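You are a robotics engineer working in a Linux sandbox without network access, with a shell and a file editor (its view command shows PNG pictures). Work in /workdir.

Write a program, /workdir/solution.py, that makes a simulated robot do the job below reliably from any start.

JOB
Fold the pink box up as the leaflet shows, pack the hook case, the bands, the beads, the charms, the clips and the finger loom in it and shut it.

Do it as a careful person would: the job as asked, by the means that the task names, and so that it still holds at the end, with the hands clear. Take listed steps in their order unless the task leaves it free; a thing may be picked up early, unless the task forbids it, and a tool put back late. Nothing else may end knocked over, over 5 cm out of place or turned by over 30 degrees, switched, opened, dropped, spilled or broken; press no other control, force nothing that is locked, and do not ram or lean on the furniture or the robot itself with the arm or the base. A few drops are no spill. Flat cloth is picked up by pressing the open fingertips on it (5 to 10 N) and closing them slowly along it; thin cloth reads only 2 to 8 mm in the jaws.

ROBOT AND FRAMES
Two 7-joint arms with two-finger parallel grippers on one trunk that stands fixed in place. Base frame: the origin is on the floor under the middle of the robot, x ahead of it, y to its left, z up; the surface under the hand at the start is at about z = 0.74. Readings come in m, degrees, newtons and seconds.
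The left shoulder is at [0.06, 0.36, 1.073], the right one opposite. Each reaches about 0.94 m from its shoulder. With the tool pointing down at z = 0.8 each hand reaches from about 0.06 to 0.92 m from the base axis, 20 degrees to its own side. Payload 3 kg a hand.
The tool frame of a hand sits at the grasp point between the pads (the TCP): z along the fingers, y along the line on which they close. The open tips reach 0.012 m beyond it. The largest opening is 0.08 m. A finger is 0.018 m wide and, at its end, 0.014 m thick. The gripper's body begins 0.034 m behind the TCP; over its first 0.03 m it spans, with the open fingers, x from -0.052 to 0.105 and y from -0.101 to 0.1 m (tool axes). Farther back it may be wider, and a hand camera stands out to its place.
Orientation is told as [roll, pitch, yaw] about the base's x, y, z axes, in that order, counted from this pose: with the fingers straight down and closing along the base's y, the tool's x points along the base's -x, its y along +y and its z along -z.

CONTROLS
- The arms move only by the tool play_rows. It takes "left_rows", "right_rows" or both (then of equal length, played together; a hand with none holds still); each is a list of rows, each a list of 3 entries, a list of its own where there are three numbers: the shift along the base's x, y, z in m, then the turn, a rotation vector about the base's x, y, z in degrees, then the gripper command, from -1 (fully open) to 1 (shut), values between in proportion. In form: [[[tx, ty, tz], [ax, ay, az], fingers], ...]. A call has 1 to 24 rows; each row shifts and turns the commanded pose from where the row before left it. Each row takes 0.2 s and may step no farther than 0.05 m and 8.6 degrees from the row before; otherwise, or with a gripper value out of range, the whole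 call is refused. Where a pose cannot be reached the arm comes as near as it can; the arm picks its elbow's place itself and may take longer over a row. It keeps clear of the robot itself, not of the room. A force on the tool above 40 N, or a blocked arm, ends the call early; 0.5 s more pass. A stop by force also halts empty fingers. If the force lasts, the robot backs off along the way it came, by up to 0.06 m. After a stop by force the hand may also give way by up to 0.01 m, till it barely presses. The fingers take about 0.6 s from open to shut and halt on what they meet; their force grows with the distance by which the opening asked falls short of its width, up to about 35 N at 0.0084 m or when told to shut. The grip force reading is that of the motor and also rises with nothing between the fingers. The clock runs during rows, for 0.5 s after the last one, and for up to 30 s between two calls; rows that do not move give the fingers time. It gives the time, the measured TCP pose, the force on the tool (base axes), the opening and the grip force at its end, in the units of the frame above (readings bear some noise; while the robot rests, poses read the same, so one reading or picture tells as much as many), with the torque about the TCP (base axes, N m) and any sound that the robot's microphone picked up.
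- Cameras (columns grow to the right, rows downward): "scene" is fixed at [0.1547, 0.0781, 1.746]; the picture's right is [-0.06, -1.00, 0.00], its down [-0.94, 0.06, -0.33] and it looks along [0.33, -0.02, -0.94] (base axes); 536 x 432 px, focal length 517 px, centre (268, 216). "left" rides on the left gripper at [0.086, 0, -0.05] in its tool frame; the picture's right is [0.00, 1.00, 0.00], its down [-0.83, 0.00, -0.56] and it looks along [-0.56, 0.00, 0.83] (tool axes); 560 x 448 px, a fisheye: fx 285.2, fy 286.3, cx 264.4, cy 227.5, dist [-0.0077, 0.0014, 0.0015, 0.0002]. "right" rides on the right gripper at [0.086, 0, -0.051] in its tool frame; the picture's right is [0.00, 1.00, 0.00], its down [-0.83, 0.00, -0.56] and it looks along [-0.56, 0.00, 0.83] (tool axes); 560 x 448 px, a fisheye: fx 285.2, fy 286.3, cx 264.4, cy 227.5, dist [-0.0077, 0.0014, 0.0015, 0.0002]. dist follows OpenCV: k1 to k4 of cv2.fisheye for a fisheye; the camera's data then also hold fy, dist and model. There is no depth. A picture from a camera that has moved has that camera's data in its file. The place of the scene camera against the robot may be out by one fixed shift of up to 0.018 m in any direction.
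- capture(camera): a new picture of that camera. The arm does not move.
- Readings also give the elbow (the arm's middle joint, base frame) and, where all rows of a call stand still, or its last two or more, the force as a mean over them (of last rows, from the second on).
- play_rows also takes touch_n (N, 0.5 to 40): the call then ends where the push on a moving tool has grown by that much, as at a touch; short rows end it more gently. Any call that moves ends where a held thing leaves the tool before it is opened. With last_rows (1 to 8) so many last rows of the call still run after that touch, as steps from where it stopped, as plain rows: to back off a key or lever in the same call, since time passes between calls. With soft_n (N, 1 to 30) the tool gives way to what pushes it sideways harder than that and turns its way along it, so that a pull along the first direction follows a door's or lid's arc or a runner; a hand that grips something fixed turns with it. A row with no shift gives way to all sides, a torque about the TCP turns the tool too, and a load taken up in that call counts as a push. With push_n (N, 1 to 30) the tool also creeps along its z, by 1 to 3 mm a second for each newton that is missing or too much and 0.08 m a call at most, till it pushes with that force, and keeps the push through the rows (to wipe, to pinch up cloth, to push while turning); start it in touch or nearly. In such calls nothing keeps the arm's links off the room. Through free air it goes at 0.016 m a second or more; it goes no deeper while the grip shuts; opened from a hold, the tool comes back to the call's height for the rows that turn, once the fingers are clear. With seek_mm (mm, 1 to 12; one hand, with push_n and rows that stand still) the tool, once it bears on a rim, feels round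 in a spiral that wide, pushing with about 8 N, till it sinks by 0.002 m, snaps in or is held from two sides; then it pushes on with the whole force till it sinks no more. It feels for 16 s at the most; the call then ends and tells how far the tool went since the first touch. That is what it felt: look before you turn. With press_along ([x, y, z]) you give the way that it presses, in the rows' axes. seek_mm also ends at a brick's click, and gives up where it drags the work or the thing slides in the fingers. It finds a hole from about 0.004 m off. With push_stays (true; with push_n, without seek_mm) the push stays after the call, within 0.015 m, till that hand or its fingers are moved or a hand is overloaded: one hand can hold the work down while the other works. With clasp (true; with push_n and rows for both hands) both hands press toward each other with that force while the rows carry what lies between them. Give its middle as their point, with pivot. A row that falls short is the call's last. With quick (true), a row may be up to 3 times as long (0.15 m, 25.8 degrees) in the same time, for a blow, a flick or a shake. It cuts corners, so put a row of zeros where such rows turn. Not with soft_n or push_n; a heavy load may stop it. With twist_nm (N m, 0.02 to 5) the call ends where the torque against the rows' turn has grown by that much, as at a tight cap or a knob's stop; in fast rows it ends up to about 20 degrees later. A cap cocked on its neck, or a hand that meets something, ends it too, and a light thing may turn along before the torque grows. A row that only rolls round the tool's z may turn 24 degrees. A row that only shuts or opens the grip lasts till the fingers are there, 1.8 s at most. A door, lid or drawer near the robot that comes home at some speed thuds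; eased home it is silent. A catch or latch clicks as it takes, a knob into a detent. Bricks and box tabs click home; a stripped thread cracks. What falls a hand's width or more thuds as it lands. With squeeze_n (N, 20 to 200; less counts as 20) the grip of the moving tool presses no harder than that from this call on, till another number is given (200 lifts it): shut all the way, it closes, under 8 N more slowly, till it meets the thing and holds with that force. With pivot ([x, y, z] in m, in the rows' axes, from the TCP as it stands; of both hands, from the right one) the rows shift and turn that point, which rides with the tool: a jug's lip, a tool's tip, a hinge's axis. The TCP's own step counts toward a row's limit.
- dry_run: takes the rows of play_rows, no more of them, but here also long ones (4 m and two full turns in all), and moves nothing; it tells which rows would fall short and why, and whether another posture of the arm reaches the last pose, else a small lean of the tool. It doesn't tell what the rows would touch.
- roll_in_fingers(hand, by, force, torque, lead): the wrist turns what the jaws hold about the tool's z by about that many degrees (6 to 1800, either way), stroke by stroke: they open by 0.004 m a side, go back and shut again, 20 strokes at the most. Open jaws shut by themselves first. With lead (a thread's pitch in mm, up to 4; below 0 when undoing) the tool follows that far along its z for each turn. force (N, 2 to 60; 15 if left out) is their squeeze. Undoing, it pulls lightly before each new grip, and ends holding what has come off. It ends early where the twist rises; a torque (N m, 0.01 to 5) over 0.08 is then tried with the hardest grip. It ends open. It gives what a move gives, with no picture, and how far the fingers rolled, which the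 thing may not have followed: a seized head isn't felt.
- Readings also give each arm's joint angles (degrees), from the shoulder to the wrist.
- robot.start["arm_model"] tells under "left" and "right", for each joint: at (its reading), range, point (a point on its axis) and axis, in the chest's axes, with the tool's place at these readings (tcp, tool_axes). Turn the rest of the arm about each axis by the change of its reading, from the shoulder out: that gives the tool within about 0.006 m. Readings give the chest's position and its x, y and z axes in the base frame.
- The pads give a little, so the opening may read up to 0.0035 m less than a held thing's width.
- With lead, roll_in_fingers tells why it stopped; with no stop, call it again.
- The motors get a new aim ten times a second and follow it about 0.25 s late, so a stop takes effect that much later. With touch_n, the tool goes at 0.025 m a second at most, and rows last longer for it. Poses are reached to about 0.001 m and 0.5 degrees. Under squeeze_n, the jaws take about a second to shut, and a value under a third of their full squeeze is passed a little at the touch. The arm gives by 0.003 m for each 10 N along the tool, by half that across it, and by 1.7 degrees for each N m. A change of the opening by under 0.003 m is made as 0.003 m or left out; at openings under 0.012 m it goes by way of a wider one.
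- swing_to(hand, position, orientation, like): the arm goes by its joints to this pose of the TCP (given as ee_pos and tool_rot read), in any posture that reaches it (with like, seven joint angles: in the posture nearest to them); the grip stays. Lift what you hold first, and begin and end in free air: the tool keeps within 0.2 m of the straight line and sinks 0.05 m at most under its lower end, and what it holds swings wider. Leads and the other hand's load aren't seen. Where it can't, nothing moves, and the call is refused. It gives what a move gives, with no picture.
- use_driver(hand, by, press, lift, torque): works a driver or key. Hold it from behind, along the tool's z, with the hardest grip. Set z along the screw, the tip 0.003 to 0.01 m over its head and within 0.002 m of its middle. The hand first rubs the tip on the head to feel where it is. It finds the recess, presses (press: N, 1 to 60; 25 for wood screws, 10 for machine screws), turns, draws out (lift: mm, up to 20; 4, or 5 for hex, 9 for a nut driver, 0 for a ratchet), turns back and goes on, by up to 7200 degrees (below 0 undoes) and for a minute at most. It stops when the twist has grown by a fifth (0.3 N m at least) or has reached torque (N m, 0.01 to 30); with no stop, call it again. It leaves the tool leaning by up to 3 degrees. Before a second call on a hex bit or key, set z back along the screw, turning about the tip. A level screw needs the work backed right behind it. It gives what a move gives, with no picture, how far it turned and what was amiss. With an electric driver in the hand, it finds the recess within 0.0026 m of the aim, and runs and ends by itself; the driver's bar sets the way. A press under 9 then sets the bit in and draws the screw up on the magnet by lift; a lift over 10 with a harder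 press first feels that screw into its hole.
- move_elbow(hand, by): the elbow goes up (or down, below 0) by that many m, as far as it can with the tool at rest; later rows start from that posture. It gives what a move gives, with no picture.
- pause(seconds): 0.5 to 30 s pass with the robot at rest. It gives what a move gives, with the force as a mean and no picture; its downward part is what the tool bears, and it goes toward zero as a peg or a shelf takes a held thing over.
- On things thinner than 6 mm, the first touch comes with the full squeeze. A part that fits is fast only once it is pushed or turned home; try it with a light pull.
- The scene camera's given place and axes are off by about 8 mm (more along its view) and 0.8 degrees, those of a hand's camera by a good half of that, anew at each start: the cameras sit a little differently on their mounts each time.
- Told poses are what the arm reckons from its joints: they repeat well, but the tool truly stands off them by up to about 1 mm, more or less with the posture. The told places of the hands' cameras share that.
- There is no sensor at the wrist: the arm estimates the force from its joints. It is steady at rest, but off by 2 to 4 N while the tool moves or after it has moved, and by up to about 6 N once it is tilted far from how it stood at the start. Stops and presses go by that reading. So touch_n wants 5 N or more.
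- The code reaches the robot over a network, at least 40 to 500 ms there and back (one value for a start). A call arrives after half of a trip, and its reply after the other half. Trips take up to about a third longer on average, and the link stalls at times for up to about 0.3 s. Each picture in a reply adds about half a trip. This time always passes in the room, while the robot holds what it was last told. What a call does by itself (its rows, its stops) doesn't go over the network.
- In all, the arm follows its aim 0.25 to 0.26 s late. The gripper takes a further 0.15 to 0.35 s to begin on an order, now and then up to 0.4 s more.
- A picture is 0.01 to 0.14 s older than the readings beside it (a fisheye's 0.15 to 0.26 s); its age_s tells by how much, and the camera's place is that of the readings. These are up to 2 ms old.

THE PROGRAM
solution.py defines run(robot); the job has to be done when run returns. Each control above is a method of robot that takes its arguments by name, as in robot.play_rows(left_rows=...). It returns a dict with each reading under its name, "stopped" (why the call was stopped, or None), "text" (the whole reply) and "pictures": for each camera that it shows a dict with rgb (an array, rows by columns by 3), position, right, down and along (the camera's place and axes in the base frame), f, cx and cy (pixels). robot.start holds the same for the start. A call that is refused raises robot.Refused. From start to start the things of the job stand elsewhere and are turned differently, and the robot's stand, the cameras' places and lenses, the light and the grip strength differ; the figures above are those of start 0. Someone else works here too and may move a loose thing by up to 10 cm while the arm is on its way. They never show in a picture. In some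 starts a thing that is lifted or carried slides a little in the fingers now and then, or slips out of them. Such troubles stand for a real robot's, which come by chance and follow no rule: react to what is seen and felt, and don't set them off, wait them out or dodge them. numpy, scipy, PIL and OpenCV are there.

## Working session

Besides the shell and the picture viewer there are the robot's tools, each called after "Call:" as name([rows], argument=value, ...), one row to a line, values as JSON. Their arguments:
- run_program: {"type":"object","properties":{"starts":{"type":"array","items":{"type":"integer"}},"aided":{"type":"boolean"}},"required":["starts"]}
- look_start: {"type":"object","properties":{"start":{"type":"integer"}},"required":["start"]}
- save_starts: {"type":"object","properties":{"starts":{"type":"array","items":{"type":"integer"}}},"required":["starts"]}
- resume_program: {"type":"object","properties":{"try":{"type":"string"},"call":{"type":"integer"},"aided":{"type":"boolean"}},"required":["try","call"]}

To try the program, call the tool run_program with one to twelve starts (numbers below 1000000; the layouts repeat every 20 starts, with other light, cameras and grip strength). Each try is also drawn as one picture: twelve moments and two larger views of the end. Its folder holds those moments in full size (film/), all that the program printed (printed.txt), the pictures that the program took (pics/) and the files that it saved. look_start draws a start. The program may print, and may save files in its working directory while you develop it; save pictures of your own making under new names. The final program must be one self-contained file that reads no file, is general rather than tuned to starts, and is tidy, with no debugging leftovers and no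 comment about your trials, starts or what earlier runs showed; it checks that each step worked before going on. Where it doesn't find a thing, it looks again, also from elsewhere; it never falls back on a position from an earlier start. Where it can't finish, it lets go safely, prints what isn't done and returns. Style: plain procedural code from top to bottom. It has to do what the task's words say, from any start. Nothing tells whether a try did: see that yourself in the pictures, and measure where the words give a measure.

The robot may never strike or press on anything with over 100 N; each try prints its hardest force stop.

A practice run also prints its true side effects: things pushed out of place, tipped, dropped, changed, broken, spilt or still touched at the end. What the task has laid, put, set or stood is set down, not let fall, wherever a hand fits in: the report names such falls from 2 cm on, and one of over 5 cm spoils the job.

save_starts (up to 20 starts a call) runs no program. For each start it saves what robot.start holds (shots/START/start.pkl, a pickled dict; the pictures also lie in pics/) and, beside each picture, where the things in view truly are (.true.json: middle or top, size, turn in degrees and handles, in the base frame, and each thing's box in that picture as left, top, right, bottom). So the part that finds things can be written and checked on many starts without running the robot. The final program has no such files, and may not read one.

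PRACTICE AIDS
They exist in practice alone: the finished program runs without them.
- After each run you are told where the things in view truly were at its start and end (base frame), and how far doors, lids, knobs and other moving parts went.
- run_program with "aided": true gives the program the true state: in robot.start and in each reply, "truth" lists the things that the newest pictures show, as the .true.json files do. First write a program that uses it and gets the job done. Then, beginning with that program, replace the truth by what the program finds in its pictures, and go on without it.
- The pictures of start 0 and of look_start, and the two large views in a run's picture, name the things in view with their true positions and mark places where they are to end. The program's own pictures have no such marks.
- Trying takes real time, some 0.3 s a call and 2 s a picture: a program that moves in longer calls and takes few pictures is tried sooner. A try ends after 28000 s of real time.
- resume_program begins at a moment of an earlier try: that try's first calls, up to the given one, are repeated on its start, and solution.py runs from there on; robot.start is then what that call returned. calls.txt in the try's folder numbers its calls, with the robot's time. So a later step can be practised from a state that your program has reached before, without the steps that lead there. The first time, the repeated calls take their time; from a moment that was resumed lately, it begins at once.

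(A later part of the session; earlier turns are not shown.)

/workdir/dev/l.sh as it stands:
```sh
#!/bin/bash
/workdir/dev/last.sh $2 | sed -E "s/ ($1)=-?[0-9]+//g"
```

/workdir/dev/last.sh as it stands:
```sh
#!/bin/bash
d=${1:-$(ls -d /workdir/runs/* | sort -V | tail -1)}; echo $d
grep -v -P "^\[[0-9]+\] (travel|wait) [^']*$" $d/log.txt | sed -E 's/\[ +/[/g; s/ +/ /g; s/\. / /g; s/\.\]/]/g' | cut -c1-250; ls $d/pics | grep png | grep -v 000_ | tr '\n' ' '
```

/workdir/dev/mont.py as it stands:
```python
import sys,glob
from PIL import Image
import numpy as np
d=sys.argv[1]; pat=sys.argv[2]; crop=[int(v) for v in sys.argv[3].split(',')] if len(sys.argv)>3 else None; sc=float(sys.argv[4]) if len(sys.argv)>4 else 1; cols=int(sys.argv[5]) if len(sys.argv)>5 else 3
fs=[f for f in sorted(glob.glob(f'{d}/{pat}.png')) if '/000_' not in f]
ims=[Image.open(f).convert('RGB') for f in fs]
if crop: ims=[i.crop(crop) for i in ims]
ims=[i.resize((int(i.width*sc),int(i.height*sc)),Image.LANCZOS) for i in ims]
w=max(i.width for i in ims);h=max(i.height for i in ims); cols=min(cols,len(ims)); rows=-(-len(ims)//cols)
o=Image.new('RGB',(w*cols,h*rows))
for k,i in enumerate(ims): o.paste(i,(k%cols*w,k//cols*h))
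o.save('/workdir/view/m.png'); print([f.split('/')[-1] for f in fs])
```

```bash
cd /workdir; dev/l.sh 'frwa|inwa|wato|lefrea|rifrea|lebaea|ribaea|lesi|risi' | grep -v -E "carry|nudge|grip" ; python dev/mont.py runs/038_start0/pics '*' 0,0,560,448 1 3
```

```text
/workdir/runs/038_start0
[4] hold_down f[-53.7 200.8 5.4] F[2 -6 11] g70 |[-1 0 2] -3 0
[5] hold_down f[-53.7 200.9 5.3] F[1 -7 23] g70 |[-1 0 2] -3 0
[8] catch_edge l[127.6 202.2 1.1] F[-5 3 21] g20 |[-1 0 2] -3 0
[9] catch_edge l[124.1 202.7 1.6] F[24 0 13] g19 |[-1 0 2] -3 0
[10] catch_edge l[121.7 203.1 3.2] F[19 1 4] g20 |[-3 1 2] -3 0
[11] catch_edge l[120 204.4 5.8] F[15 2 -1] g20 riliwi=4 |[-3 2 2] -3 0
[12] catch_edge l[119.6 204.7 8.3] F[15 2 -3] g20 riliwi=8 |[-3 2 2] -3 0
[13] catch_edge l[115.2 203.4 10.2] F[19 2 0] g20 riliwi=19 |[-5 3 2] -3 0
[14] raise_edge l[78.8 202.4 17 ] F[9 1 -2] g20 riliwi=83 |[-8 4 2] -3 0
[15] ease_off l[115.5 201.7 14.1] F[2 1 -2] g20 riliwi=41 |[-2 4 2] -3 0
[19] hold_down l[36.6 201.2 6.4] F[2 1 4] g70 ['stopped in row 7 (left hand): the force on the tool passed its limit at 42 N (the readings are from after the stop); the commanded pose is now the measured one'] riliwi=41 ri
[20] hold_down l[38.2 201.7 6.4] F[4 2 4] g70 ['stopped in row 5 (left hand): the force on the tool passed its limit at 41 N (the readings are from after the stop); the commanded pose is now the measured one'] riliwi=41 ri
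[23] catch_edge f[-128.3 199.7 2.7] F[1 -2 4] g20 riliwi=41 |[0 2 2] -3 0
[24] catch_edge f[-118.5 200.5 3.1] F[-5 0 4] g20 riliwi=41 |[0 2 2] -3 0
[25] catch_edge f[-115.8 200.6 2.9] F[-3 0 2] g20 riliwi=41 |[0 2 2] -3 0
[26] catch_edge f[-115.8 200.6 2.9] F[-3 0 2] g20 riliwi=41 |[0 2 2] -3 0
[27] catch_edge f[-115.8 200.6 2.9] F[-3 0 2] g20 riliwi=41 |[0 2 2] -3 0
[28] catch_edge f[-115.8 200.6 2.9] F[-3 0 2] g20 riliwi=41 |[0 2 2] -3 0
[29] catch_edge f[-115.7 200.6 2.9] F[-3 0 2] g20 riliwi=41 |[0 2 2] -3 0
[30] catch_edge f[-115.7 200.6 2.9] F[-3 0 2] g20 riliwi=41 |[0 2 2] -3 0
[31] catch_edge f[-115.7 200.6 2.9] F[-3 0 2] g20 ['right hand out of reach, approached as far as the arm can: row 5 (row 5: the arm would meet the other arm; short by 0.001 m and 3.0 degrees)'] riliwi=41 |[0 2 2] 
[32] raise_edge f[-73.9 199.4 25.4] F[-1 -1 -1] g20 riliwi=41 |[0 2 2] -3 0
[33] ease_off f[-118 198.7 22 ] F[2 -1 -2] g20 riliwi=41 |[-8 2 2] -3 0
[37] hold_down f[2.2 168.5 2.5] F[-2 -5 14] g70 riliwi=41 |[-8 2 2] -3 0
[38] hold_down f[2.4 168.7 2.3] F[-4 -8 24] g70 riliwi=41 |[-8 2 2] -3 0
[41] catch_edge l[-2.5 305.4 1.5] F[1 1 5] g20 riliwi=41 |[-8 3 2] -3 0
[42] catch_edge l[-2.6 302.7 1.7] F[-1 20 7] g20 riliwi=41 |[-8 3 2] -3 0
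[43] catch_edge l[-2.3 301.4 5.5] F[0 17 -2] g20 lifl=5 riliwi=41 |[-7 2 2] -3 0
[44] catch_edge l[-2.1 301.1 8.8] F[1 18 -2] g20 lifl=9 riliwi=41 |[-7 2 2] -3 0
[45] catch_edge l[-0 297.8 7.9] F[2 22 -1] g20 lifl=17 riliwi=41 |[-7 1 2] -3 0
[46] raise_edge l[-1.1 256.2 28.2] F[1 3 1] g20 lifl=100 riliwi=41 |[-7 1 2] -3 0
[47] ease_off l[-1.4 293.5 24.5] F[1 1 -1] g20 lifl=50 riliwi=41 |[-7 1 2] -3 0
[49] cap scene lifl=50 riliwi=41 |[-7 2 2] -3 0
42.1
42.1
42.1
25.1
34.8
19.400000000000002
[106] cap front |[0 0 1] -3 0
203_scene.png 265_right.png 
['203_scene.png', '265_right.png']
```

View /workdir/view/m.png

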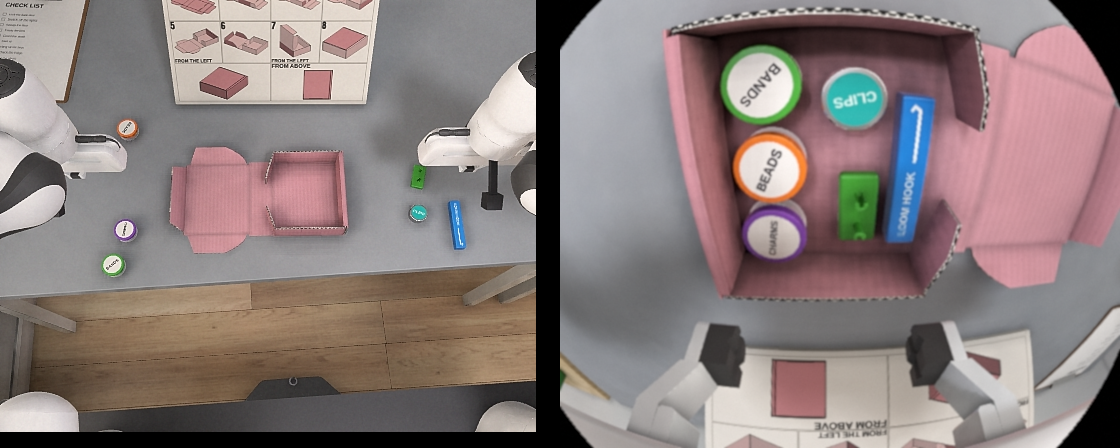

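```bash
cd /workdir; ls; ls src dev runs | head -100; cat src/a_core.py
```

```text
dev
pics
runs
shots
solution.py
src
start0
view
dev:
arm.py
jo.py
l.sh
last.sh
lib0.py
mk.sh
mont.py
pack.py
post.py
sheet.py
top.py
util.py

runs:
002_start1
003_start2
004_start0
005_start0
006_start0
007_start0
008_start0
009_start0
010_start0
011_start0
012_start0
013_start0
014_start0
015_start0
016_start0
017_start0
018_start0
019_start0
020_start0
021_start0
022_start0
023_start0
023_start16
023_start9
024_start0
025_start0
026_start0
026_start9
027_start0
027_start9
028_start0
029_start0
030_start0
031_start0
032_start0
033_start0
034_start0
035_start0
036_start0
037_start0
038_start0

src:
a_core.py
c_fold.py
e_pack.py
y_dev.py
import numpy as np
import cv2
from scipy.optimize import least_squares
from scipy.spatial.transform import Rotation

TABLE = 740.0
TIP = 12.0
DOWN = np.diag([-1.0, 1.0, -1.0])
ELBOW_OUT = [-65, 55, 88, 140, -65, 70, 60]
S = {}


class Trouble(Exception):
    """A step could not be done."""


# ---------------------------------------------------------------- moving

def Rx(a):
    return Rotation.from_euler('x', a, degrees=True).as_matrix()


def Ry(a):
    return Rotation.from_euler('y', a, degrees=True).as_matrix()


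def Rz(a):
    return Rotation.from_euler('z', a, degrees=True).as_matrix()


def sin(a):
    return np.sin(np.radians(a))


def cos(a):
    return np.cos(np.radians(a))


def set_frame(x, y, yaw, mirror):
    """Work in the box's frame: mm, x away from the robot, y toward the lid, z up from the table."""
    S['origin'] = np.array([x, y, TABLE])
    S['yaw'], S['mirror'] = yaw, mirror
    S['flip'] = np.diag([1.0, mirror, 1.0])
    S['axes'] = Rz(yaw) @ S['flip']
    S['arm'] = {'lid': 'left', 'front': 'right'} if mirror > 0 else {'lid': 'right', 'front': 'left'}


def to_world(p):
    return S['origin'] + np.asarray(p, float) @ S['axes'].T


def to_box(p):
    return (np.asarray(p, float) - S['origin']) @ S['axes']


def measured(arm):
    """The fingertips' middle and the tool's axes, in the base frame."""
    axes = Rotation.from_euler('xyz', S['last'][arm + '_tool_rot'], degrees=True).as_matrix() @ DOWN
    return np.array(S['last'][arm + '_ee_pos']) * 1000 + TIP * axes[:, 2], axes


def where(hand):
    """A hand's pose in the box's frame: fingertips, turn from straight down, opening asked."""
    arm = S['arm'][hand]
    tip, axes = measured(arm)
    return to_box(tip), S['axes'].T @ axes @ S['flip'] @ DOWN, S['aim'][arm][2]


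def force(hand):
    return np.array(S['last'][S['arm'][hand] + '_wrist_force']) @ S['axes']


def opening(hand):
    return S['last'][S['arm'][hand] + '_finger_gap'] * 1000


def resync(arm):
    tip, axes = measured(arm)
    S['aim'][arm] = (tip - TIP * axes[:, 2], axes, S['aim'][arm][2])


def begin(robot):
    S['robot'], S['last'] = robot, robot.start
    S['aim'] = {arm: (None, None, robot.start[arm + '_finger_gap'] * 1000) for arm in ('left', 'right')}
    for arm in S['aim']:
        resync(arm)


def move(step=40.0, turn=8.0, options=None, **paths):
    """Take each named hand through its poses (tip, turn, opening). Returns why it stopped, or None."""
    arms = {hand: S['arm'][hand] for hand in paths}
    rows = {arm: [] for arm in arms.values()}
    for poses in zip(*paths.values()):
        legs, count = {}, 1
        for arm, (tip, tilt, gap) in zip(arms.values(), poses):
            axes = S['axes'] @ tilt @ DOWN @ S['flip']
            tcp = to_world(tip) - TIP * axes[:, 2]
            shift = tcp - S['aim'][arm][0]
            spin = Rotation.from_matrix(axes @ S['aim'][arm][1].T).as_rotvec(degrees=True)
            count = max(count, int(np.ceil(max(np.linalg.norm(shift) / step, np.linalg.norm(spin) / turn))))
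            legs[arm] = shift, spin, float(np.clip(1 - gap / 40, -1, 1))
            S['aim'][arm] = tcp, axes, gap
        for arm, (shift, spin, grip) in legs.items():
            rows[arm] += [[(shift / count / 1000).tolist(), (spin / count).tolist(), grip]] * count
    total = len(next(iter(rows.values())))
    for first in range(0, total, 24):
        S['last'] = S['robot'].play_rows(**{arm + '_rows': r[first:first + 24] for arm, r in rows.items()},
                                         **(options or {}))
        trace(paths)  #DEV
        if S['last']['stopped'] or 'out of reach' in S['last']['text']:
            for arm in rows:
                resync(arm)
            return S['last']['stopped'] or 'out of reach'
    return None


def wait(seconds):
    S['last'] = S['robot'].pause(seconds=seconds)
    trace([])  #DEV


def shifted(pose, by):
    return np.add(pose[0], by), pose[1], pose[2]


def raised(pose, z):
    return np.array([pose[0][0], pose[0][1], z]), pose[1], pose[2]


def aimed(hand):
    """The pose last asked of a hand, in the box's frame."""
    tcp, axes, gap = S['aim'][S['arm'][hand]]
    return to_box(tcp + TIP * axes[:, 2]), S['axes'].T @ axes @ S['flip'] @ DOWN, gap


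def rest_pose(hand):
    return np.array([-20.0, 420 if hand == 'lid' else -270, 160]), np.eye(3), 0


def other(hand):
    return 'front' if hand == 'lid' else 'lid'


def grip(hand, gap, options=None):
    """Open or shut the jaws where they are, and wait for them."""
    return move(options=options, **{hand: [(*aimed(hand)[:2], gap)]})


def travel(z=85, **goals):
    """Up, across and gently down again, so as to pass over the box and the things."""
    paths = {}
    for hand, goal in goals.items():
        now = aimed(hand)
        top = max(z, goal[0][2])
        paths[hand] = [raised(now, max(z, now[0][2])), raised(goal, top)]
        paths[hand] += [raised(goal, min(top, goal[0][2] + h)) for h in (40, 20)]
    stop = move(turn=8.4, **paths)
    if not stop and any(goal[0][2] < z for goal in goals.values()):
        stop = move(step=7, **{hand: [goal] for hand, goal in goals.items()})
    return stop


def elbows_out():
    """Take a posture in which the forearms come in from the sides and so never cross."""
    for arm, side in (('left', 1), ('right', -1)):
        S['last'] = S['robot'].swing_to(hand=arm, position=[0.5, side * 0.2, 0.98], orientation=[0, 0, 0], like=ELBOW_OUT)
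        trace([])  #DEV
        resync(arm)


def retire(*hands):
    travel(**{hand: rest_pose(hand) for hand in hands})


def hold_down(hand, x, y, tilt, newtons=26, gap=70):
    """Pin the card to the table with both fingertips, until the hand is moved again."""
    pose = np.array([x, y, 3 + 9 * np.sqrt(1 - tilt[2, 2] ** 2)]), tilt, gap
    travel(**{hand: shifted(pose, [0, 0, 7])})
    free = force(hand)[2]
    move(step=2, **{hand: [shifted(pose, [0, 0, -6])]})
    more = np.clip((newtons - force(hand)[2] + free) / 2.6, 0, 8)
    move(step=3, **{hand: [shifted(pose, [0, 0, -6 - more])]})
```

```bash
cd /workdir; cat src/c_fold.py; cat src/e_pack.py; cat src/y_dev.py; cat dev/mk.sh dev/last.sh dev/l.sh dev/util.py
```

```text
# ---------------------------------------------------------------- folding

FAR_SIDE = dict(at=(81.4, 0), way=0, width=47.2, hand='front', roll=0)
NEAR_SIDE = dict(at=(-81.4, 0), way=180, width=47.2, hand='lid', roll=180)
FAR_WING = dict(at=(77.2, 200), way=0, width=35.3, hand='front', roll=0)
NEAR_WING = dict(at=(-77.2, 200), way=180, width=35.3, hand='lid', roll=180)
FRONT = dict(at=(0, -71.6), way=-90, width=98.4, hand='front', roll=180)
FLAP = dict(at=(0, 251.6), way=90, width=38.4, hand='lid', roll=180)
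STRIDE = 20.0


def panel_pose(panel, contact, corner, tilt):
    """The pose that brings a point of the fingers to a point given from the panel's crease (x outward)."""
    way = Rz(panel['way'])
    tip = np.array([*panel['at'], 1.5]) + way @ (np.asarray(contact) - tilt @ np.asarray(corner))
    return tip, way @ tilt @ Rz(panel['roll']), STRIDE


def edge_pose(panel, angle, lean, roll, yaw, finger, depth, squeeze):
    """One finger's outer corner on the upper rim of the panel's edge, depth mm above the finger's end."""
    across = finger * (STRIDE / 2 + 14)
    contact = Ry(-angle) @ [panel['width'] - squeeze, across, 1.5]
    return panel_pose(panel, contact, [-9, across, depth], Ry(lean) @ Rx(roll) @ Rz(yaw))


def push_pose(panel, angle, lean, depth=9.0, squeeze=0.0):
    """Both fingers against the outside of the panel when it stands at that angle."""
    if angle + lean < 90:
        contact, corner = [panel['width'] - squeeze, 0, -1.5], [-9, 0, depth]
    else:
        contact, corner = [panel['width'] - depth, 0, -1.5], [-9, 0, 0]
    return panel_pose(panel, Ry(-angle) @ contact, corner, Ry(lean))


def sweep(first, last, each=8.0):
    return np.linspace(first, last, int(abs(last - first) / each) + 2)


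def catch_edge(panel):
    """Get the fingers below a flat panel's edge: one drags the edge up, the other steps down beside it."""
    hand, out = panel['hand'], Rz(panel['way'])[:, 0]
    up = np.degrees(7.0 / panel['width'])
    lean = -max(up, 6)
    start = edge_pose(panel, 0, -5, -1, 6, 1, 4, -5)
    travel(**{hand: shifted(start, [0, 0, 7])})
    move(step=2.5, **{hand: [start]})
    free, squeeze = force(hand) @ out, 7.0
    for _ in range(4):
        move(step=3, **{hand: [edge_pose(panel, 0, -5, -1, 6, 1, 4, squeeze)]})
        push = force(hand) @ out - free
        if push > 10:
            break
        squeeze += (13 - push) / 2
    lift = 0.0
    for _ in range(3):
        move(step=2, turn=3, **{hand: [shifted(edge_pose(panel, up, lean, -1, 6, 1, 4, squeeze), [0, 0, lift])]})
        off = where(hand)[0] - edge_pose(panel, up, lean, -1, 6, 1, 4, 0)[0]
        push = force(hand) @ out - free
        if push < 2.5:
            return None
        if push > 9 and off[2] > -0.5:
            break
        squeeze += max(12 - push, 0) / 2
        lift += max(0.7 - off[2], 0)
    found = dict(panel, at=tuple(panel['at'] + (off @ out) * out[:2]))
    squeeze += off @ out
    roll = np.degrees((5.3 + off[2]) / (STRIDE + 28))
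    steps = [edge_pose(found, up, lean, roll, 6, 1, 4, squeeze), edge_pose(found, up, lean, roll, 0, 1, 4, squeeze),
             edge_pose(found, up, lean, roll, -6, -1, 10.1 + off[2], squeeze),
             edge_pose(found, up * 1.6, 0, 0, -6, -1, 10.1 + off[2], squeeze), push_pose(found, up * 2.4, 5, 7, squeeze)]
    move(step=2.5, turn=4, **{hand: [shifted(pose, [0, 0, lift]) for pose in steps]})
    return found if force(hand) @ out - free > 4 else None


def raise_edge(panel, angle, lean):
    """Bring a flat panel up to that angle, the hand leaning out more as it goes. Notes where the card has slid."""
    hand = panel['hand']
    for _ in range(4):
        found = catch_edge(panel)
        if found:
            first = np.degrees(21 / panel['width'])
            move(step=7, **{hand: [push_pose(found, a, np.interp(a, [30, 100], [5, lean]), 7, 3)
                                   for a in sweep(first, angle)]})
            S['origin'] = to_world([*(np.subtract(found['at'], panel['at'])), 0])
            return
        move(step=6, **{hand: [shifted(aimed(hand), Rz(panel['way']) @ [20, 0, 0])]})
    raise Trouble('a panel would not come up from the table')


def ease_off(panels, angle, leans):
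    """Let the panels spring back under the fingers."""
    back = sweep(angle, 0.45 * angle, 14)
    move(step=14, **{p['hand']: [push_pose(p, a, lean, 9, -3) for a in back] + [push_pose(p, back[-1], lean, 9, -14)]
                     for p, lean in zip(panels, leans)})


def share(far, near):
    """Give the far one of two panels to the hand whose shoulder is nearer to it."""
    hand = 'lid' if S['mirror'] * to_world([0, far['at'][1], 0])[1] > 0 else 'front'
    return dict(far, hand=hand), dict(near, hand=other(hand))


def start_pair(far, near, angle):
    """Bend two opposite panels up in turn, while the other hand pins the card between them."""
    y = far['at'][1]
    hold_down(near['hand'], -55, y, Ry(-25))
    raise_edge(far, angle, 24)
    ease_off([far], angle, [24])
    travel(**{far['hand']: (np.array([90.0, y, 85]), Ry(24), 70), near['hand']: (np.array([-150.0, y, 85]), Ry(-5), STRIDE)})
    hold_down(far['hand'], 35, y, Ry(22))
    raise_edge(near, angle, 15)
    ease_off([near], angle, [15])


def squeeze_pair(far, near, angle):
    """Bend both panels well past upright, each hand backing the other."""
    travel(**{p['hand']: push_pose(p, 45, 0, 9, -10) for p in (far, near)})
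    move(step=7, **{p['hand']: [push_pose(p, a, np.interp(a, [75, 120], [0, lean])) for a in sweep(45, angle)]
                    for p, lean in ((far, 30), (near, 16))})
    wait(8)
    ease_off([far, near], angle, [30, 16])


def ear_pose(side, end, angle, reach=41.0, gap=30.0):
    """The outer fingertip low against the outside of an ear that is folded in by that angle."""
    along = np.array([-side * sin(angle), end * cos(angle), 0])
    outward = np.array([side * cos(angle), end * sin(angle), 0])
    clear = 1.5 + np.abs(outward) @ [7, 9, 0]
    finger = np.array([side * 84.0, end * 68.4, np.interp(angle, [0, 90], [9, 16])]) + reach * along + clear * outward
    tilt = Ry(side * np.interp(angle, [70, 120], [11, 0]))
    return finger - tilt @ [side * (gap / 2 + 7), 0, 0], tilt @ Rz(-end * 90), gap


def fold_ears(end):
    """Fold the two ears at the front (end -1) or the back (end 1) while the other hand pins the card."""
    hand, other = ('front', 'lid') if end < 0 else ('lid', 'front')
    retire('front', 'lid')
    hold_down(other, 0, -end * 150, Rx(end * 10) @ Rz(end * 90), 22)
    for side in (1, -1):
        travel(**{hand: ear_pose(side, end, -20)})
        if move(step=10, **{hand: [ear_pose(side, end, a) for a in sweep(-20, 122, 12)]}): raise Trouble('x')
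        wait(3)
        move(step=14, **{hand: [ear_pose(side, end, a) for a in sweep(122, 50, 18)]})


def roll_pose(hinge, angle, reach, lean, gap):
    """Jaws across the front wall, the inner fingertip on a panel that points at that angle from its hinge (y, z)."""
    along, outward = np.array([0, -cos(angle), sin(angle)]), np.array([0, -sin(angle), -cos(angle)])
    across = Rx(lean)[:, 1]
    pad = np.array([0, *hinge]) + reach * along + (1.5 + max(-14 * across @ outward, 0)) * outward
    return pad - gap / 2 * across, Rx(lean), gap


def clamp_pose(z, lean, gap):
    """The outer fingertip against the upright front wall, the inner one at height z."""
    across = Rx(lean)[:, 1]
    return np.array([0, -73.5, z - gap * across[2]]) + gap / 2 * across, Rx(lean), gap


def roll_front():
    """Sweep the inner wall over the front ears and pinch it upright."""
    travel(front=roll_pose((-71.6, 1.5), 35, 90, 30, 48), z=110)
    up = [roll_pose((-71.6, 1.5), a, np.interp(a, [35, 90], [90, 85]), 30, 48) for a in sweep(35, 90)]
    over = [roll_pose((np.interp(a, [90, 180], [-71.6, -64.7]), np.interp(a, [90, 180], [55, 48.7])), a, 32, 30, 48)
            for a in sweep(90, 178)]
    move(step=7, front=up + over)
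    move(step=3, front=[clamp_pose(*c) for c in ((42, 22, 45), (34, 13, 41), (26, 5, 37), (19, 0, 33))])
    move(step=2, front=[clamp_pose(19, 0, gap) for gap in (27, 21, 15, 10)] + [(*clamp_pose(19, 0, 10)[:2], 0)] * 4)
    move(front=[(*clamp_pose(19, 0, 10)[:2], 30)] * 3)


# ---------------------------------------------------------------- packing

def carry(hand, thing, spot, yaw, offset=0.0):
    x, y, turn, width = thing
    grip = np.array([x, y, 6.0]) + Rz(turn) @ [offset, 0, 0]
    travel(**{hand: (grip, Rz(turn), min(width + 24, 80))})
    move(options=dict(squeeze_n=25), **{hand: [(grip, Rz(turn), 0)]})
    log(opening(hand))
    goal = np.array([*spot, 9.3]) + Rz(yaw) @ [offset, 0, 0]
    travel(z=75, **{hand: (goal, Rz(yaw), 0)})
    free = opening(hand) + 7
    move(**{hand: [(goal, Rz(yaw), free)]})
    move(step=15, **{hand: [raised((goal, Rz(yaw), free), 34)]})


def nudge(hand, x, y0, y1):
    high = np.array([x, y0 + 42, 34.0]), np.eye(3), 0
    grip(hand, 0)
    move(step=14, **{hand: [high]})
    move(step=7, **{hand: [raised(high, 9)]})
    move(step=6, **{hand: [(np.array([x, y1 + 35.5, 9]), np.eye(3), 0), (np.array([x, y1 + 40, 9]), np.eye(3), 0)]})


np.set_printoptions(precision=1,suppress=True,linewidth=200)
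_f=open('log.txt','w'); T={}; _g=open('joints.txt','w')
def log(*a): print(*a,file=_f,flush=True)
def note(r):
    new=[t['name'] for t in r.get('truth',[])]
    for t in r.get('truth',[]): T[t['name']]=t
    if not new or 'origin' not in S: return ''
    s=' '.join(f"{''.join(w[:2] for w in n[9:].split())}={T[n]['now']:.0f}" for n in sorted(new) if abs(T[n].get('now',0))>1.9)
    if 'pink box' in new: b=T['pink box']; s+=f" |{np.round(to_box(np.array(b['centre'])*1000)).astype(int)} {b['yaw']:.0f} {b['tilt']}"
    return s
def trace(hs):
    r=S['last']; s=''
    import json; print(json.dumps({k:v for k,v in r.items() if k.startswith(('left','right','time'))}|{'n':S['robot']._n-1},default=lambda a:a.tolist()),file=_g,flush=True)
    for h in hs: s+=f" {h[0]}{where(h)[0]} F{np.round(force(h)).astype(int)} g{opening(h):.0f}"
    extra=[l[:160] for l in r['text'].split('\n') if not l.startswith(('left_','right_','chest','time','left joints','right joints','stops so far'))]
    import sys
    fr=sys._getframe(1); names=[]
    while fr and fr.f_code.co_name!='run': 
        if fr.f_code.co_name not in ('move','<dictcomp>','<listcomp>'): names.append(fr.f_code.co_name)
        fr=fr.f_back
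    log(f"[{S['robot']._n-1}] {names[0] if names else ''}{s}",extra or '',note(r))
def cap(c):
    r=S['robot'].capture(camera=S['arm'].get(c,c)); log(f"[{S['robot']._n-1}] cap",c,note(r)); return r
def truebox(yaw=None):
    b=T['pink box']; y=b['yaw']; m=1 if abs(y)<90 else -1
    set_frame(b['centre'][0]*1000,b['centre'][1]*1000,(y if m>0 else (y+360)%360-180) if yaw is None else yaw,m)
#!/bin/bash
cd /workdir; cat src/[a-x]_*.py src/y_dev.py - > solution.py
#!/bin/bash
d=${1:-$(ls -d /workdir/runs/* | sort -V | tail -1)}; echo $d
grep -v -P "^\[[0-9]+\] (travel|wait) [^']*$" $d/log.txt | sed -E 's/\[ +/[/g; s/ +/ /g; s/\. / /g; s/\.\]/]/g' | cut -c1-250; ls $d/pics | grep png | grep -v 000_ | tr '\n' ' '
#!/bin/bash
/workdir/dev/last.sh $2 | sed -E "s/ ($1)=-?[0-9]+//g"
import numpy as np, json, cv2
from PIL import Image
def load(path):
    c=json.load(open(path+'.json')); c={k:(np.array(v) if isinstance(v,list) else v) for k,v in c.items()}
    c['rgb']=np.array(Image.open(path+'.png').convert('RGB')); return c
def project(c,P):
    d=np.asarray(P,float)-c['position']
    x,y,z=d@c['right'],d@c['down'],d@c['along']
    if c.get('model')=='fisheye':
        r=np.hypot(x,y)+1e-12; th=np.arctan2(r,z); k=c['dist']
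        td=th*(1+k[0]*th**2+k[1]*th**4+k[2]*th**6+k[3]*th**8)
        return np.stack([c['f']*td*x/r+c['cx'],c['fy']*td*y/r+c['cy']],-1)
    return np.stack([c['f']*x/z+c['cx'],c['f']*y/z+c['cy']],-1)
def rectify(c,o,yaw,xr,yr,res,z):
    a=np.radians(yaw); ex=np.array([np.cos(a),np.sin(a),0]); ey=np.array([-np.sin(a),np.cos(a),0])
    X,Y=np.meshgrid(np.arange(xr[1],xr[0],-res),np.arange(yr[1],yr[0],-res),indexing='ij')
    P=np.array([o[0],o[1],z])+X[...,None]*ex+Y[...,None]*ey
    uv=project(c,P).astype(np.float32)
    return cv2.remap(c['rgb'],uv[...,0],uv[...,1],cv2.INTER_CUBIC)
```

```bash
cd /workdir; cat solution.py | sed -n '/^def run/,$p'; dev/last.sh runs/038_start0 | head -90; ls start0/pics; ls runs/038_start0
```

```text
def run(robot):
    begin(robot); note(robot.start); set_frame(554,-36,-3.2,1)
    S['aim']['left']=S['aim']['left'][:2]+(70,)
    retire('front','lid')
    start_pair(*share(FAR_WING,NEAR_WING),100)
    retire('lid')
    hold_down('front',0,170,Rx(8)@Rz(90),28)
    raise_edge(FLAP,100,25)
    ease_off([FLAP],100,[25])
    retire('front','lid')
    cap('scene'); truebox()
    for n,x in (('charms',49),('bands',-49),('beads',0)):
        carry('lid',th(n,43),(x,-5),0)
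        nudge('lid',x,-5,-33)
    retire('lid')
    carry('front',th('loom',26),(37,22),0,-10)
    carry('front',th('clips',36),(-39,18),35)
    carry('front',th('hook',20),(8,53),0,-12)
    travel(front=(np.array([20,0,120.]),np.eye(3),60)); cap('front')
    retire('front')
runs/038_start0
[4] hold_down f[-53.7 200.8 5.4] F[2 -6 11] g70 lebaea=73 lesi=89 ribaea=72 risi=89 |[-1 0 2] -3 0
[5] hold_down f[-53.7 200.9 5.3] F[1 -7 23] g70 lebaea=73 lesi=89 ribaea=72 risi=89 |[-1 0 2] -3 0
[8] catch_edge l[127.6 202.2 1.1] F[-5 3 21] g20 lebaea=73 lesi=89 ribaea=72 risi=89 |[-1 0 2] -3 0
[9] catch_edge l[124.1 202.7 1.6] F[24 0 13] g19 lebaea=73 lesi=89 ribaea=72 risi=89 |[-1 0 2] -3 0
[10] catch_edge l[121.7 203.1 3.2] F[19 1 4] g20 lebaea=73 lesi=89 ribaea=72 risi=89 |[-3 1 2] -3 0
[11] catch_edge l[120 204.4 5.8] F[15 2 -1] g20 lebaea=73 lesi=89 ribaea=72 riliwi=4 risi=89 |[-3 2 2] -3 0
[12] catch_edge l[119.6 204.7 8.3] F[15 2 -3] g20 lebaea=73 lesi=89 ribaea=72 riliwi=8 risi=89 |[-3 2 2] -3 0
[13] catch_edge l[115.2 203.4 10.2] F[19 2 0] g20 lebaea=73 lesi=89 ribaea=72 riliwi=19 risi=89 |[-5 3 2] -3 0
[14] raise_edge l[78.8 202.4 17 ] F[9 1 -2] g20 lebaea=73 lesi=89 ribaea=72 riliwi=83 risi=89 |[-8 4 2] -3 0
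[15] ease_off l[115.5 201.7 14.1] F[2 1 -2] g20 lebaea=73 lesi=89 ribaea=72 riliwi=41 risi=89 |[-2 4 2] -3 0
[19] hold_down l[36.6 201.2 6.4] F[2 1 4] g70 ['stopped in row 7 (left hand): the force on the tool passed its limit at 42 N (the readings are from after the stop); the commanded pose is now the measured one'] lebaea=73 lesi=89 ribaea=72 riliwi=41 ri
[20] hold_down l[38.2 201.7 6.4] F[4 2 4] g70 ['stopped in row 5 (left hand): the force on the tool passed its limit at 41 N (the readings are from after the stop); the commanded pose is now the measured one'] lebaea=73 lesi=89 ribaea=72 riliwi=41 ri
[23] catch_edge f[-128.3 199.7 2.7] F[1 -2 4] g20 lebaea=73 lesi=89 ribaea=72 riliwi=41 risi=89 |[0 2 2] -3 0
[24] catch_edge f[-118.5 200.5 3.1] F[-5 0 4] g20 lebaea=73 lesi=89 ribaea=72 riliwi=41 risi=89 |[0 2 2] -3 0
[25] catch_edge f[-115.8 200.6 2.9] F[-3 0 2] g20 lebaea=73 lesi=89 ribaea=72 riliwi=41 risi=89 |[0 2 2] -3 0
[26] catch_edge f[-115.8 200.6 2.9] F[-3 0 2] g20 lebaea=73 lesi=89 ribaea=72 riliwi=41 risi=89 |[0 2 2] -3 0
[27] catch_edge f[-115.8 200.6 2.9] F[-3 0 2] g20 lebaea=73 lesi=89 ribaea=72 riliwi=41 risi=89 |[0 2 2] -3 0
[28] catch_edge f[-115.8 200.6 2.9] F[-3 0 2] g20 lebaea=73 lesi=89 ribaea=72 riliwi=41 risi=89 |[0 2 2] -3 0
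[29] catch_edge f[-115.7 200.6 2.9] F[-3 0 2] g20 lebaea=73 lesi=89 ribaea=72 riliwi=41 risi=89 |[0 2 2] -3 0
[30] catch_edge f[-115.7 200.6 2.9] F[-3 0 2] g20 lebaea=73 lesi=89 ribaea=72 riliwi=41 risi=89 |[0 2 2] -3 0
[31] catch_edge f[-115.7 200.6 2.9] F[-3 0 2] g20 ['right hand out of reach, approached as far as the arm can: row 5 (row 5: the arm would meet the other arm; short by 0.001 m and 3.0 degrees)'] lebaea=73 lesi=89 ribaea=72 riliwi=41 risi=89 |[0 2 2] 
[32] raise_edge f[-73.9 199.4 25.4] F[-1 -1 -1] g20 lebaea=73 lesi=89 ribaea=72 riliwi=41 risi=89 |[0 2 2] -3 0
[33] ease_off f[-118 198.7 22 ] F[2 -1 -2] g20 lebaea=73 lesi=89 ribaea=72 riliwi=41 risi=89 |[-8 2 2] -3 0
[37] hold_down f[2.2 168.5 2.5] F[-2 -5 14] g70 lebaea=73 lesi=89 ribaea=72 riliwi=41 risi=89 |[-8 2 2] -3 0
[38] hold_down f[2.4 168.7 2.3] F[-4 -8 24] g70 lebaea=73 lesi=89 ribaea=72 riliwi=41 risi=89 |[-8 2 2] -3 0
[41] catch_edge l[-2.5 305.4 1.5] F[1 1 5] g20 lebaea=73 lesi=89 ribaea=72 riliwi=41 risi=89 |[-8 3 2] -3 0
[42] catch_edge l[-2.6 302.7 1.7] F[-1 20 7] g20 lebaea=73 lesi=89 ribaea=72 riliwi=41 risi=89 |[-8 3 2] -3 0
[43] catch_edge l[-2.3 301.4 5.5] F[0 17 -2] g20 lebaea=73 lesi=89 lifl=5 ribaea=72 riliwi=41 risi=89 |[-7 2 2] -3 0
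[44] catch_edge l[-2.1 301.1 8.8] F[1 18 -2] g20 lebaea=73 lesi=89 lifl=9 ribaea=72 riliwi=41 risi=89 |[-7 2 2] -3 0
[45] catch_edge l[-0 297.8 7.9] F[2 22 -1] g20 lebaea=73 lesi=89 lifl=17 ribaea=72 riliwi=41 risi=89 |[-7 1 2] -3 0
[46] raise_edge l[-1.1 256.2 28.2] F[1 3 1] g20 lebaea=73 lesi=89 lifl=100 ribaea=72 riliwi=41 risi=89 |[-7 1 2] -3 0
[47] ease_off l[-1.4 293.5 24.5] F[1 1 -1] g20 lebaea=73 lesi=89 lifl=50 ribaea=72 riliwi=41 risi=89 |[-7 1 2] -3 0
[49] cap scene frwa=89 inwa=90 lesi=89 lifl=50 riliwi=41 wato=89 |[-7 2 2] -3 0
[52] carry l[-71.4 365.3 3.9] F[1 1 -1] g42 frwa=89 inwa=90 lifl=50 riliwi=41 wato=89 |[0 0 2] -3 0
42.1
[55] carry l[48.2 -7 7.6] F[2 1 0] g49 frwa=89 inwa=90 lebaea=73 lesi=89 ribaea=72 risi=89 wato=89 |[0 0 2] -3 0
[56] carry l[47.9 -6.5 31.9] F[1 0 -2] g49 frwa=89 inwa=90 lebaea=73 lesi=89 ribaea=72 risi=89 wato=89 |[0 0 2] -3 0
[57] grip l[47.9 -6.5 31.6] F[1 0 -2] g0 frwa=89 inwa=90 lebaea=73 lesi=89 ribaea=72 risi=89 wato=89 |[0 0 2] -3 0
[58] nudge l[48 34.9 31.9] F[2 0 -2] g0 frwa=89 inwa=90 lebaea=73 lesi=89 ribaea=72 risi=89 wato=89 |[0 0 2] -3 0
[59] nudge l[48 35.4 7.1] F[1 1 0] g0 frwa=89 inwa=90 lebaea=73 lesi=89 ribaea=72 risi=89 wato=89 |[0 0 2] -3 0
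[60] nudge l[47.9 5.4 7 ] F[2 0 -2] g0 frwa=89 inwa=90 lebaea=73 lesi=89 ribaea=72 risi=89 wato=89 |[0 0 2] -3 0
[63] carry l[-142.7 383.1 4.3] F[1 1 0] g42 frwa=89 inwa=90 lesi=89 lifl=50 riliwi=41 wato=89 |[0 0 2] -3 0
42.1
[66] carry l[-50.5 -7.1 7.2] F[2 0 0] g49 frwa=89 inwa=90 lebaea=73 lesi=89 ribaea=72 risi=89 wato=89 |[0 0 2] -3 0
[67] carry l[-50.4 -7.1 32 ] F[2 1 -2] g49 frwa=89 inwa=90 lebaea=73 lesi=89 ribaea=72 risi=89 wato=89 |[0 0 2] -3 0
[68] grip l[-50.4 -7.2 31.9] F[2 1 -2] g1 frwa=89 inwa=90 lebaea=73 lesi=89 ribaea=72 risi=89 wato=89 |[0 0 2] -3 0
[69] nudge l[-50.9 34.3 32.1] F[1 0 -2] g1 frwa=89 inwa=90 lebaea=73 lesi=89 ribaea=72 risi=89 wato=89 |[0 0 2] -3 0
[70] nudge l[-50.9 34.9 7.5] F[2 0 0] g1 frwa=89 inwa=90 lebaea=73 lesi=89 ribaea=72 risi=89 wato=89 |[0 0 2] -3 0
[71] nudge l[-50.6 5.2 7.1] F[2 1 0] g1 frwa=89 inwa=90 lebaea=73 lesi=89 ribaea=72 risi=89 wato=89 |[0 0 2] -3 0
[74] carry l[158 378.2 4.2] F[0 2 0] g42 frwa=89 inwa=90 lesi=89 lifl=50 riliwi=41 wato=89 |[0 0 2] -3 0
42.1
[77] carry l[-1.1 -6.4 7.6] F[1 0 0] g49 frwa=89 inwa=90 lebaea=73 lesi=89 ribaea=72 risi=89 wato=89 |[0 0 2] -3 0
[78] carry l[-1.8 -6.9 31.6] F[1 1 -1] g49 frwa=89 inwa=90 lebaea=73 lesi=89 ribaea=72 risi=89 wato=89 |[0 0 2] -3 0
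[79] grip l[-1.8 -7 31.5] F[1 1 -1] g0 frwa=89 inwa=90 lebaea=73 lesi=89 ribaea=72 risi=89 wato=89 |[0 0 2] -3 0
[80] nudge l[-1.5 34.9 32.4] F[1 0 -2] g0 frwa=89 inwa=90 lebaea=73 lesi=89 ribaea=72 risi=89 wato=89 |[0 0 2] -3 0
[81] nudge l[-1.7 35.6 7.2] F[1 1 -1] g0 frwa=89 inwa=90 lebaea=73 lesi=89 ribaea=72 risi=89 wato=89 |[0 0 2] -3 0
[82] nudge l[-1.1 5.8 7.2] F[0 0 -1] g0 frwa=89 inwa=90 lebaea=73 lesi=89 ribaea=72 risi=89 wato=89 |[0 0 2] -3 0
[86] carry f[33.7 -234 3.3] F[1 0 0] g25 frwa=89 inwa=90 lesi=89 lifl=50 risi=89 wato=89 |[0 0 2] -3 0
25.1
[89] carry f[28.5 20.9 7 ] F[2 -1 0] g32 frwa=89 inwa=90 lebaea=73 lesi=89 ribaea=72 risi=89 wato=89 |[0 0 2] -3 0
[90] carry f[28.1 20.8 31 ] F[-1 -2 -3] g32 frwa=89 inwa=90 lebaea=73 lesi=89 ribaea=72 risi=89 wato=89 |[0 0 2] -3 0
[93] carry f[-40.6 -224.6 3.7] F[0 0 0] g35 frwa=89 inwa=90 lesi=89 lifl=50 risi=89 wato=89 |[0 0 2] -3 0
34.8
[96] carry f[-37 16.4 6.6] F[1 -2 2] g42 frwa=89 inwa=90 lebaea=73 lesi=89 ribaea=72 risi=89 wato=89 |[0 0 2] -3 0
[97] carry f[-37.4 16.8 31.1] F[2 0 -2] g42 frwa=89 inwa=90 lebaea=73 lesi=89 ribaea=72 risi=89 wato=89 |[0 0 2] -3 0
[100] carry f[-77 -299.6 3.7] F[1 1 0] g19 frwa=89 inwa=90 lesi=89 lifl=50 riliwi=41 wato=89 |[0 0 2] -3 0
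19.400000000000002
[103] carry f[-2.1 51.3 6.7] F[1 1 0] g26 frwa=89 inwa=90 lebaea=73 lesi=89 ribaea=72 risi=89 wato=89 |[0 0 1] -3 0
[104] carry f[-1.7 50.9 31.4] F[1 -1 -3] g26 frwa=89 inwa=90 lebaea=73 lesi=89 ribaea=72 risi=89 wato=89 |[0 0 1] -3 0
[106] cap front frwa=89 inwa=90 lebaea=73 lefrea=90 lesi=89 ribaea=72 risi=89 wato=89 |[0 0 1] -3 0
203_scene.png 265_right.png 000_left.json
000_left.png
000_right.json
000_right.png
000_scene.json
000_scene.png
calls.txt
film
film.png
joints.txt
log.txt
pics
printed.txt
solution.py
```

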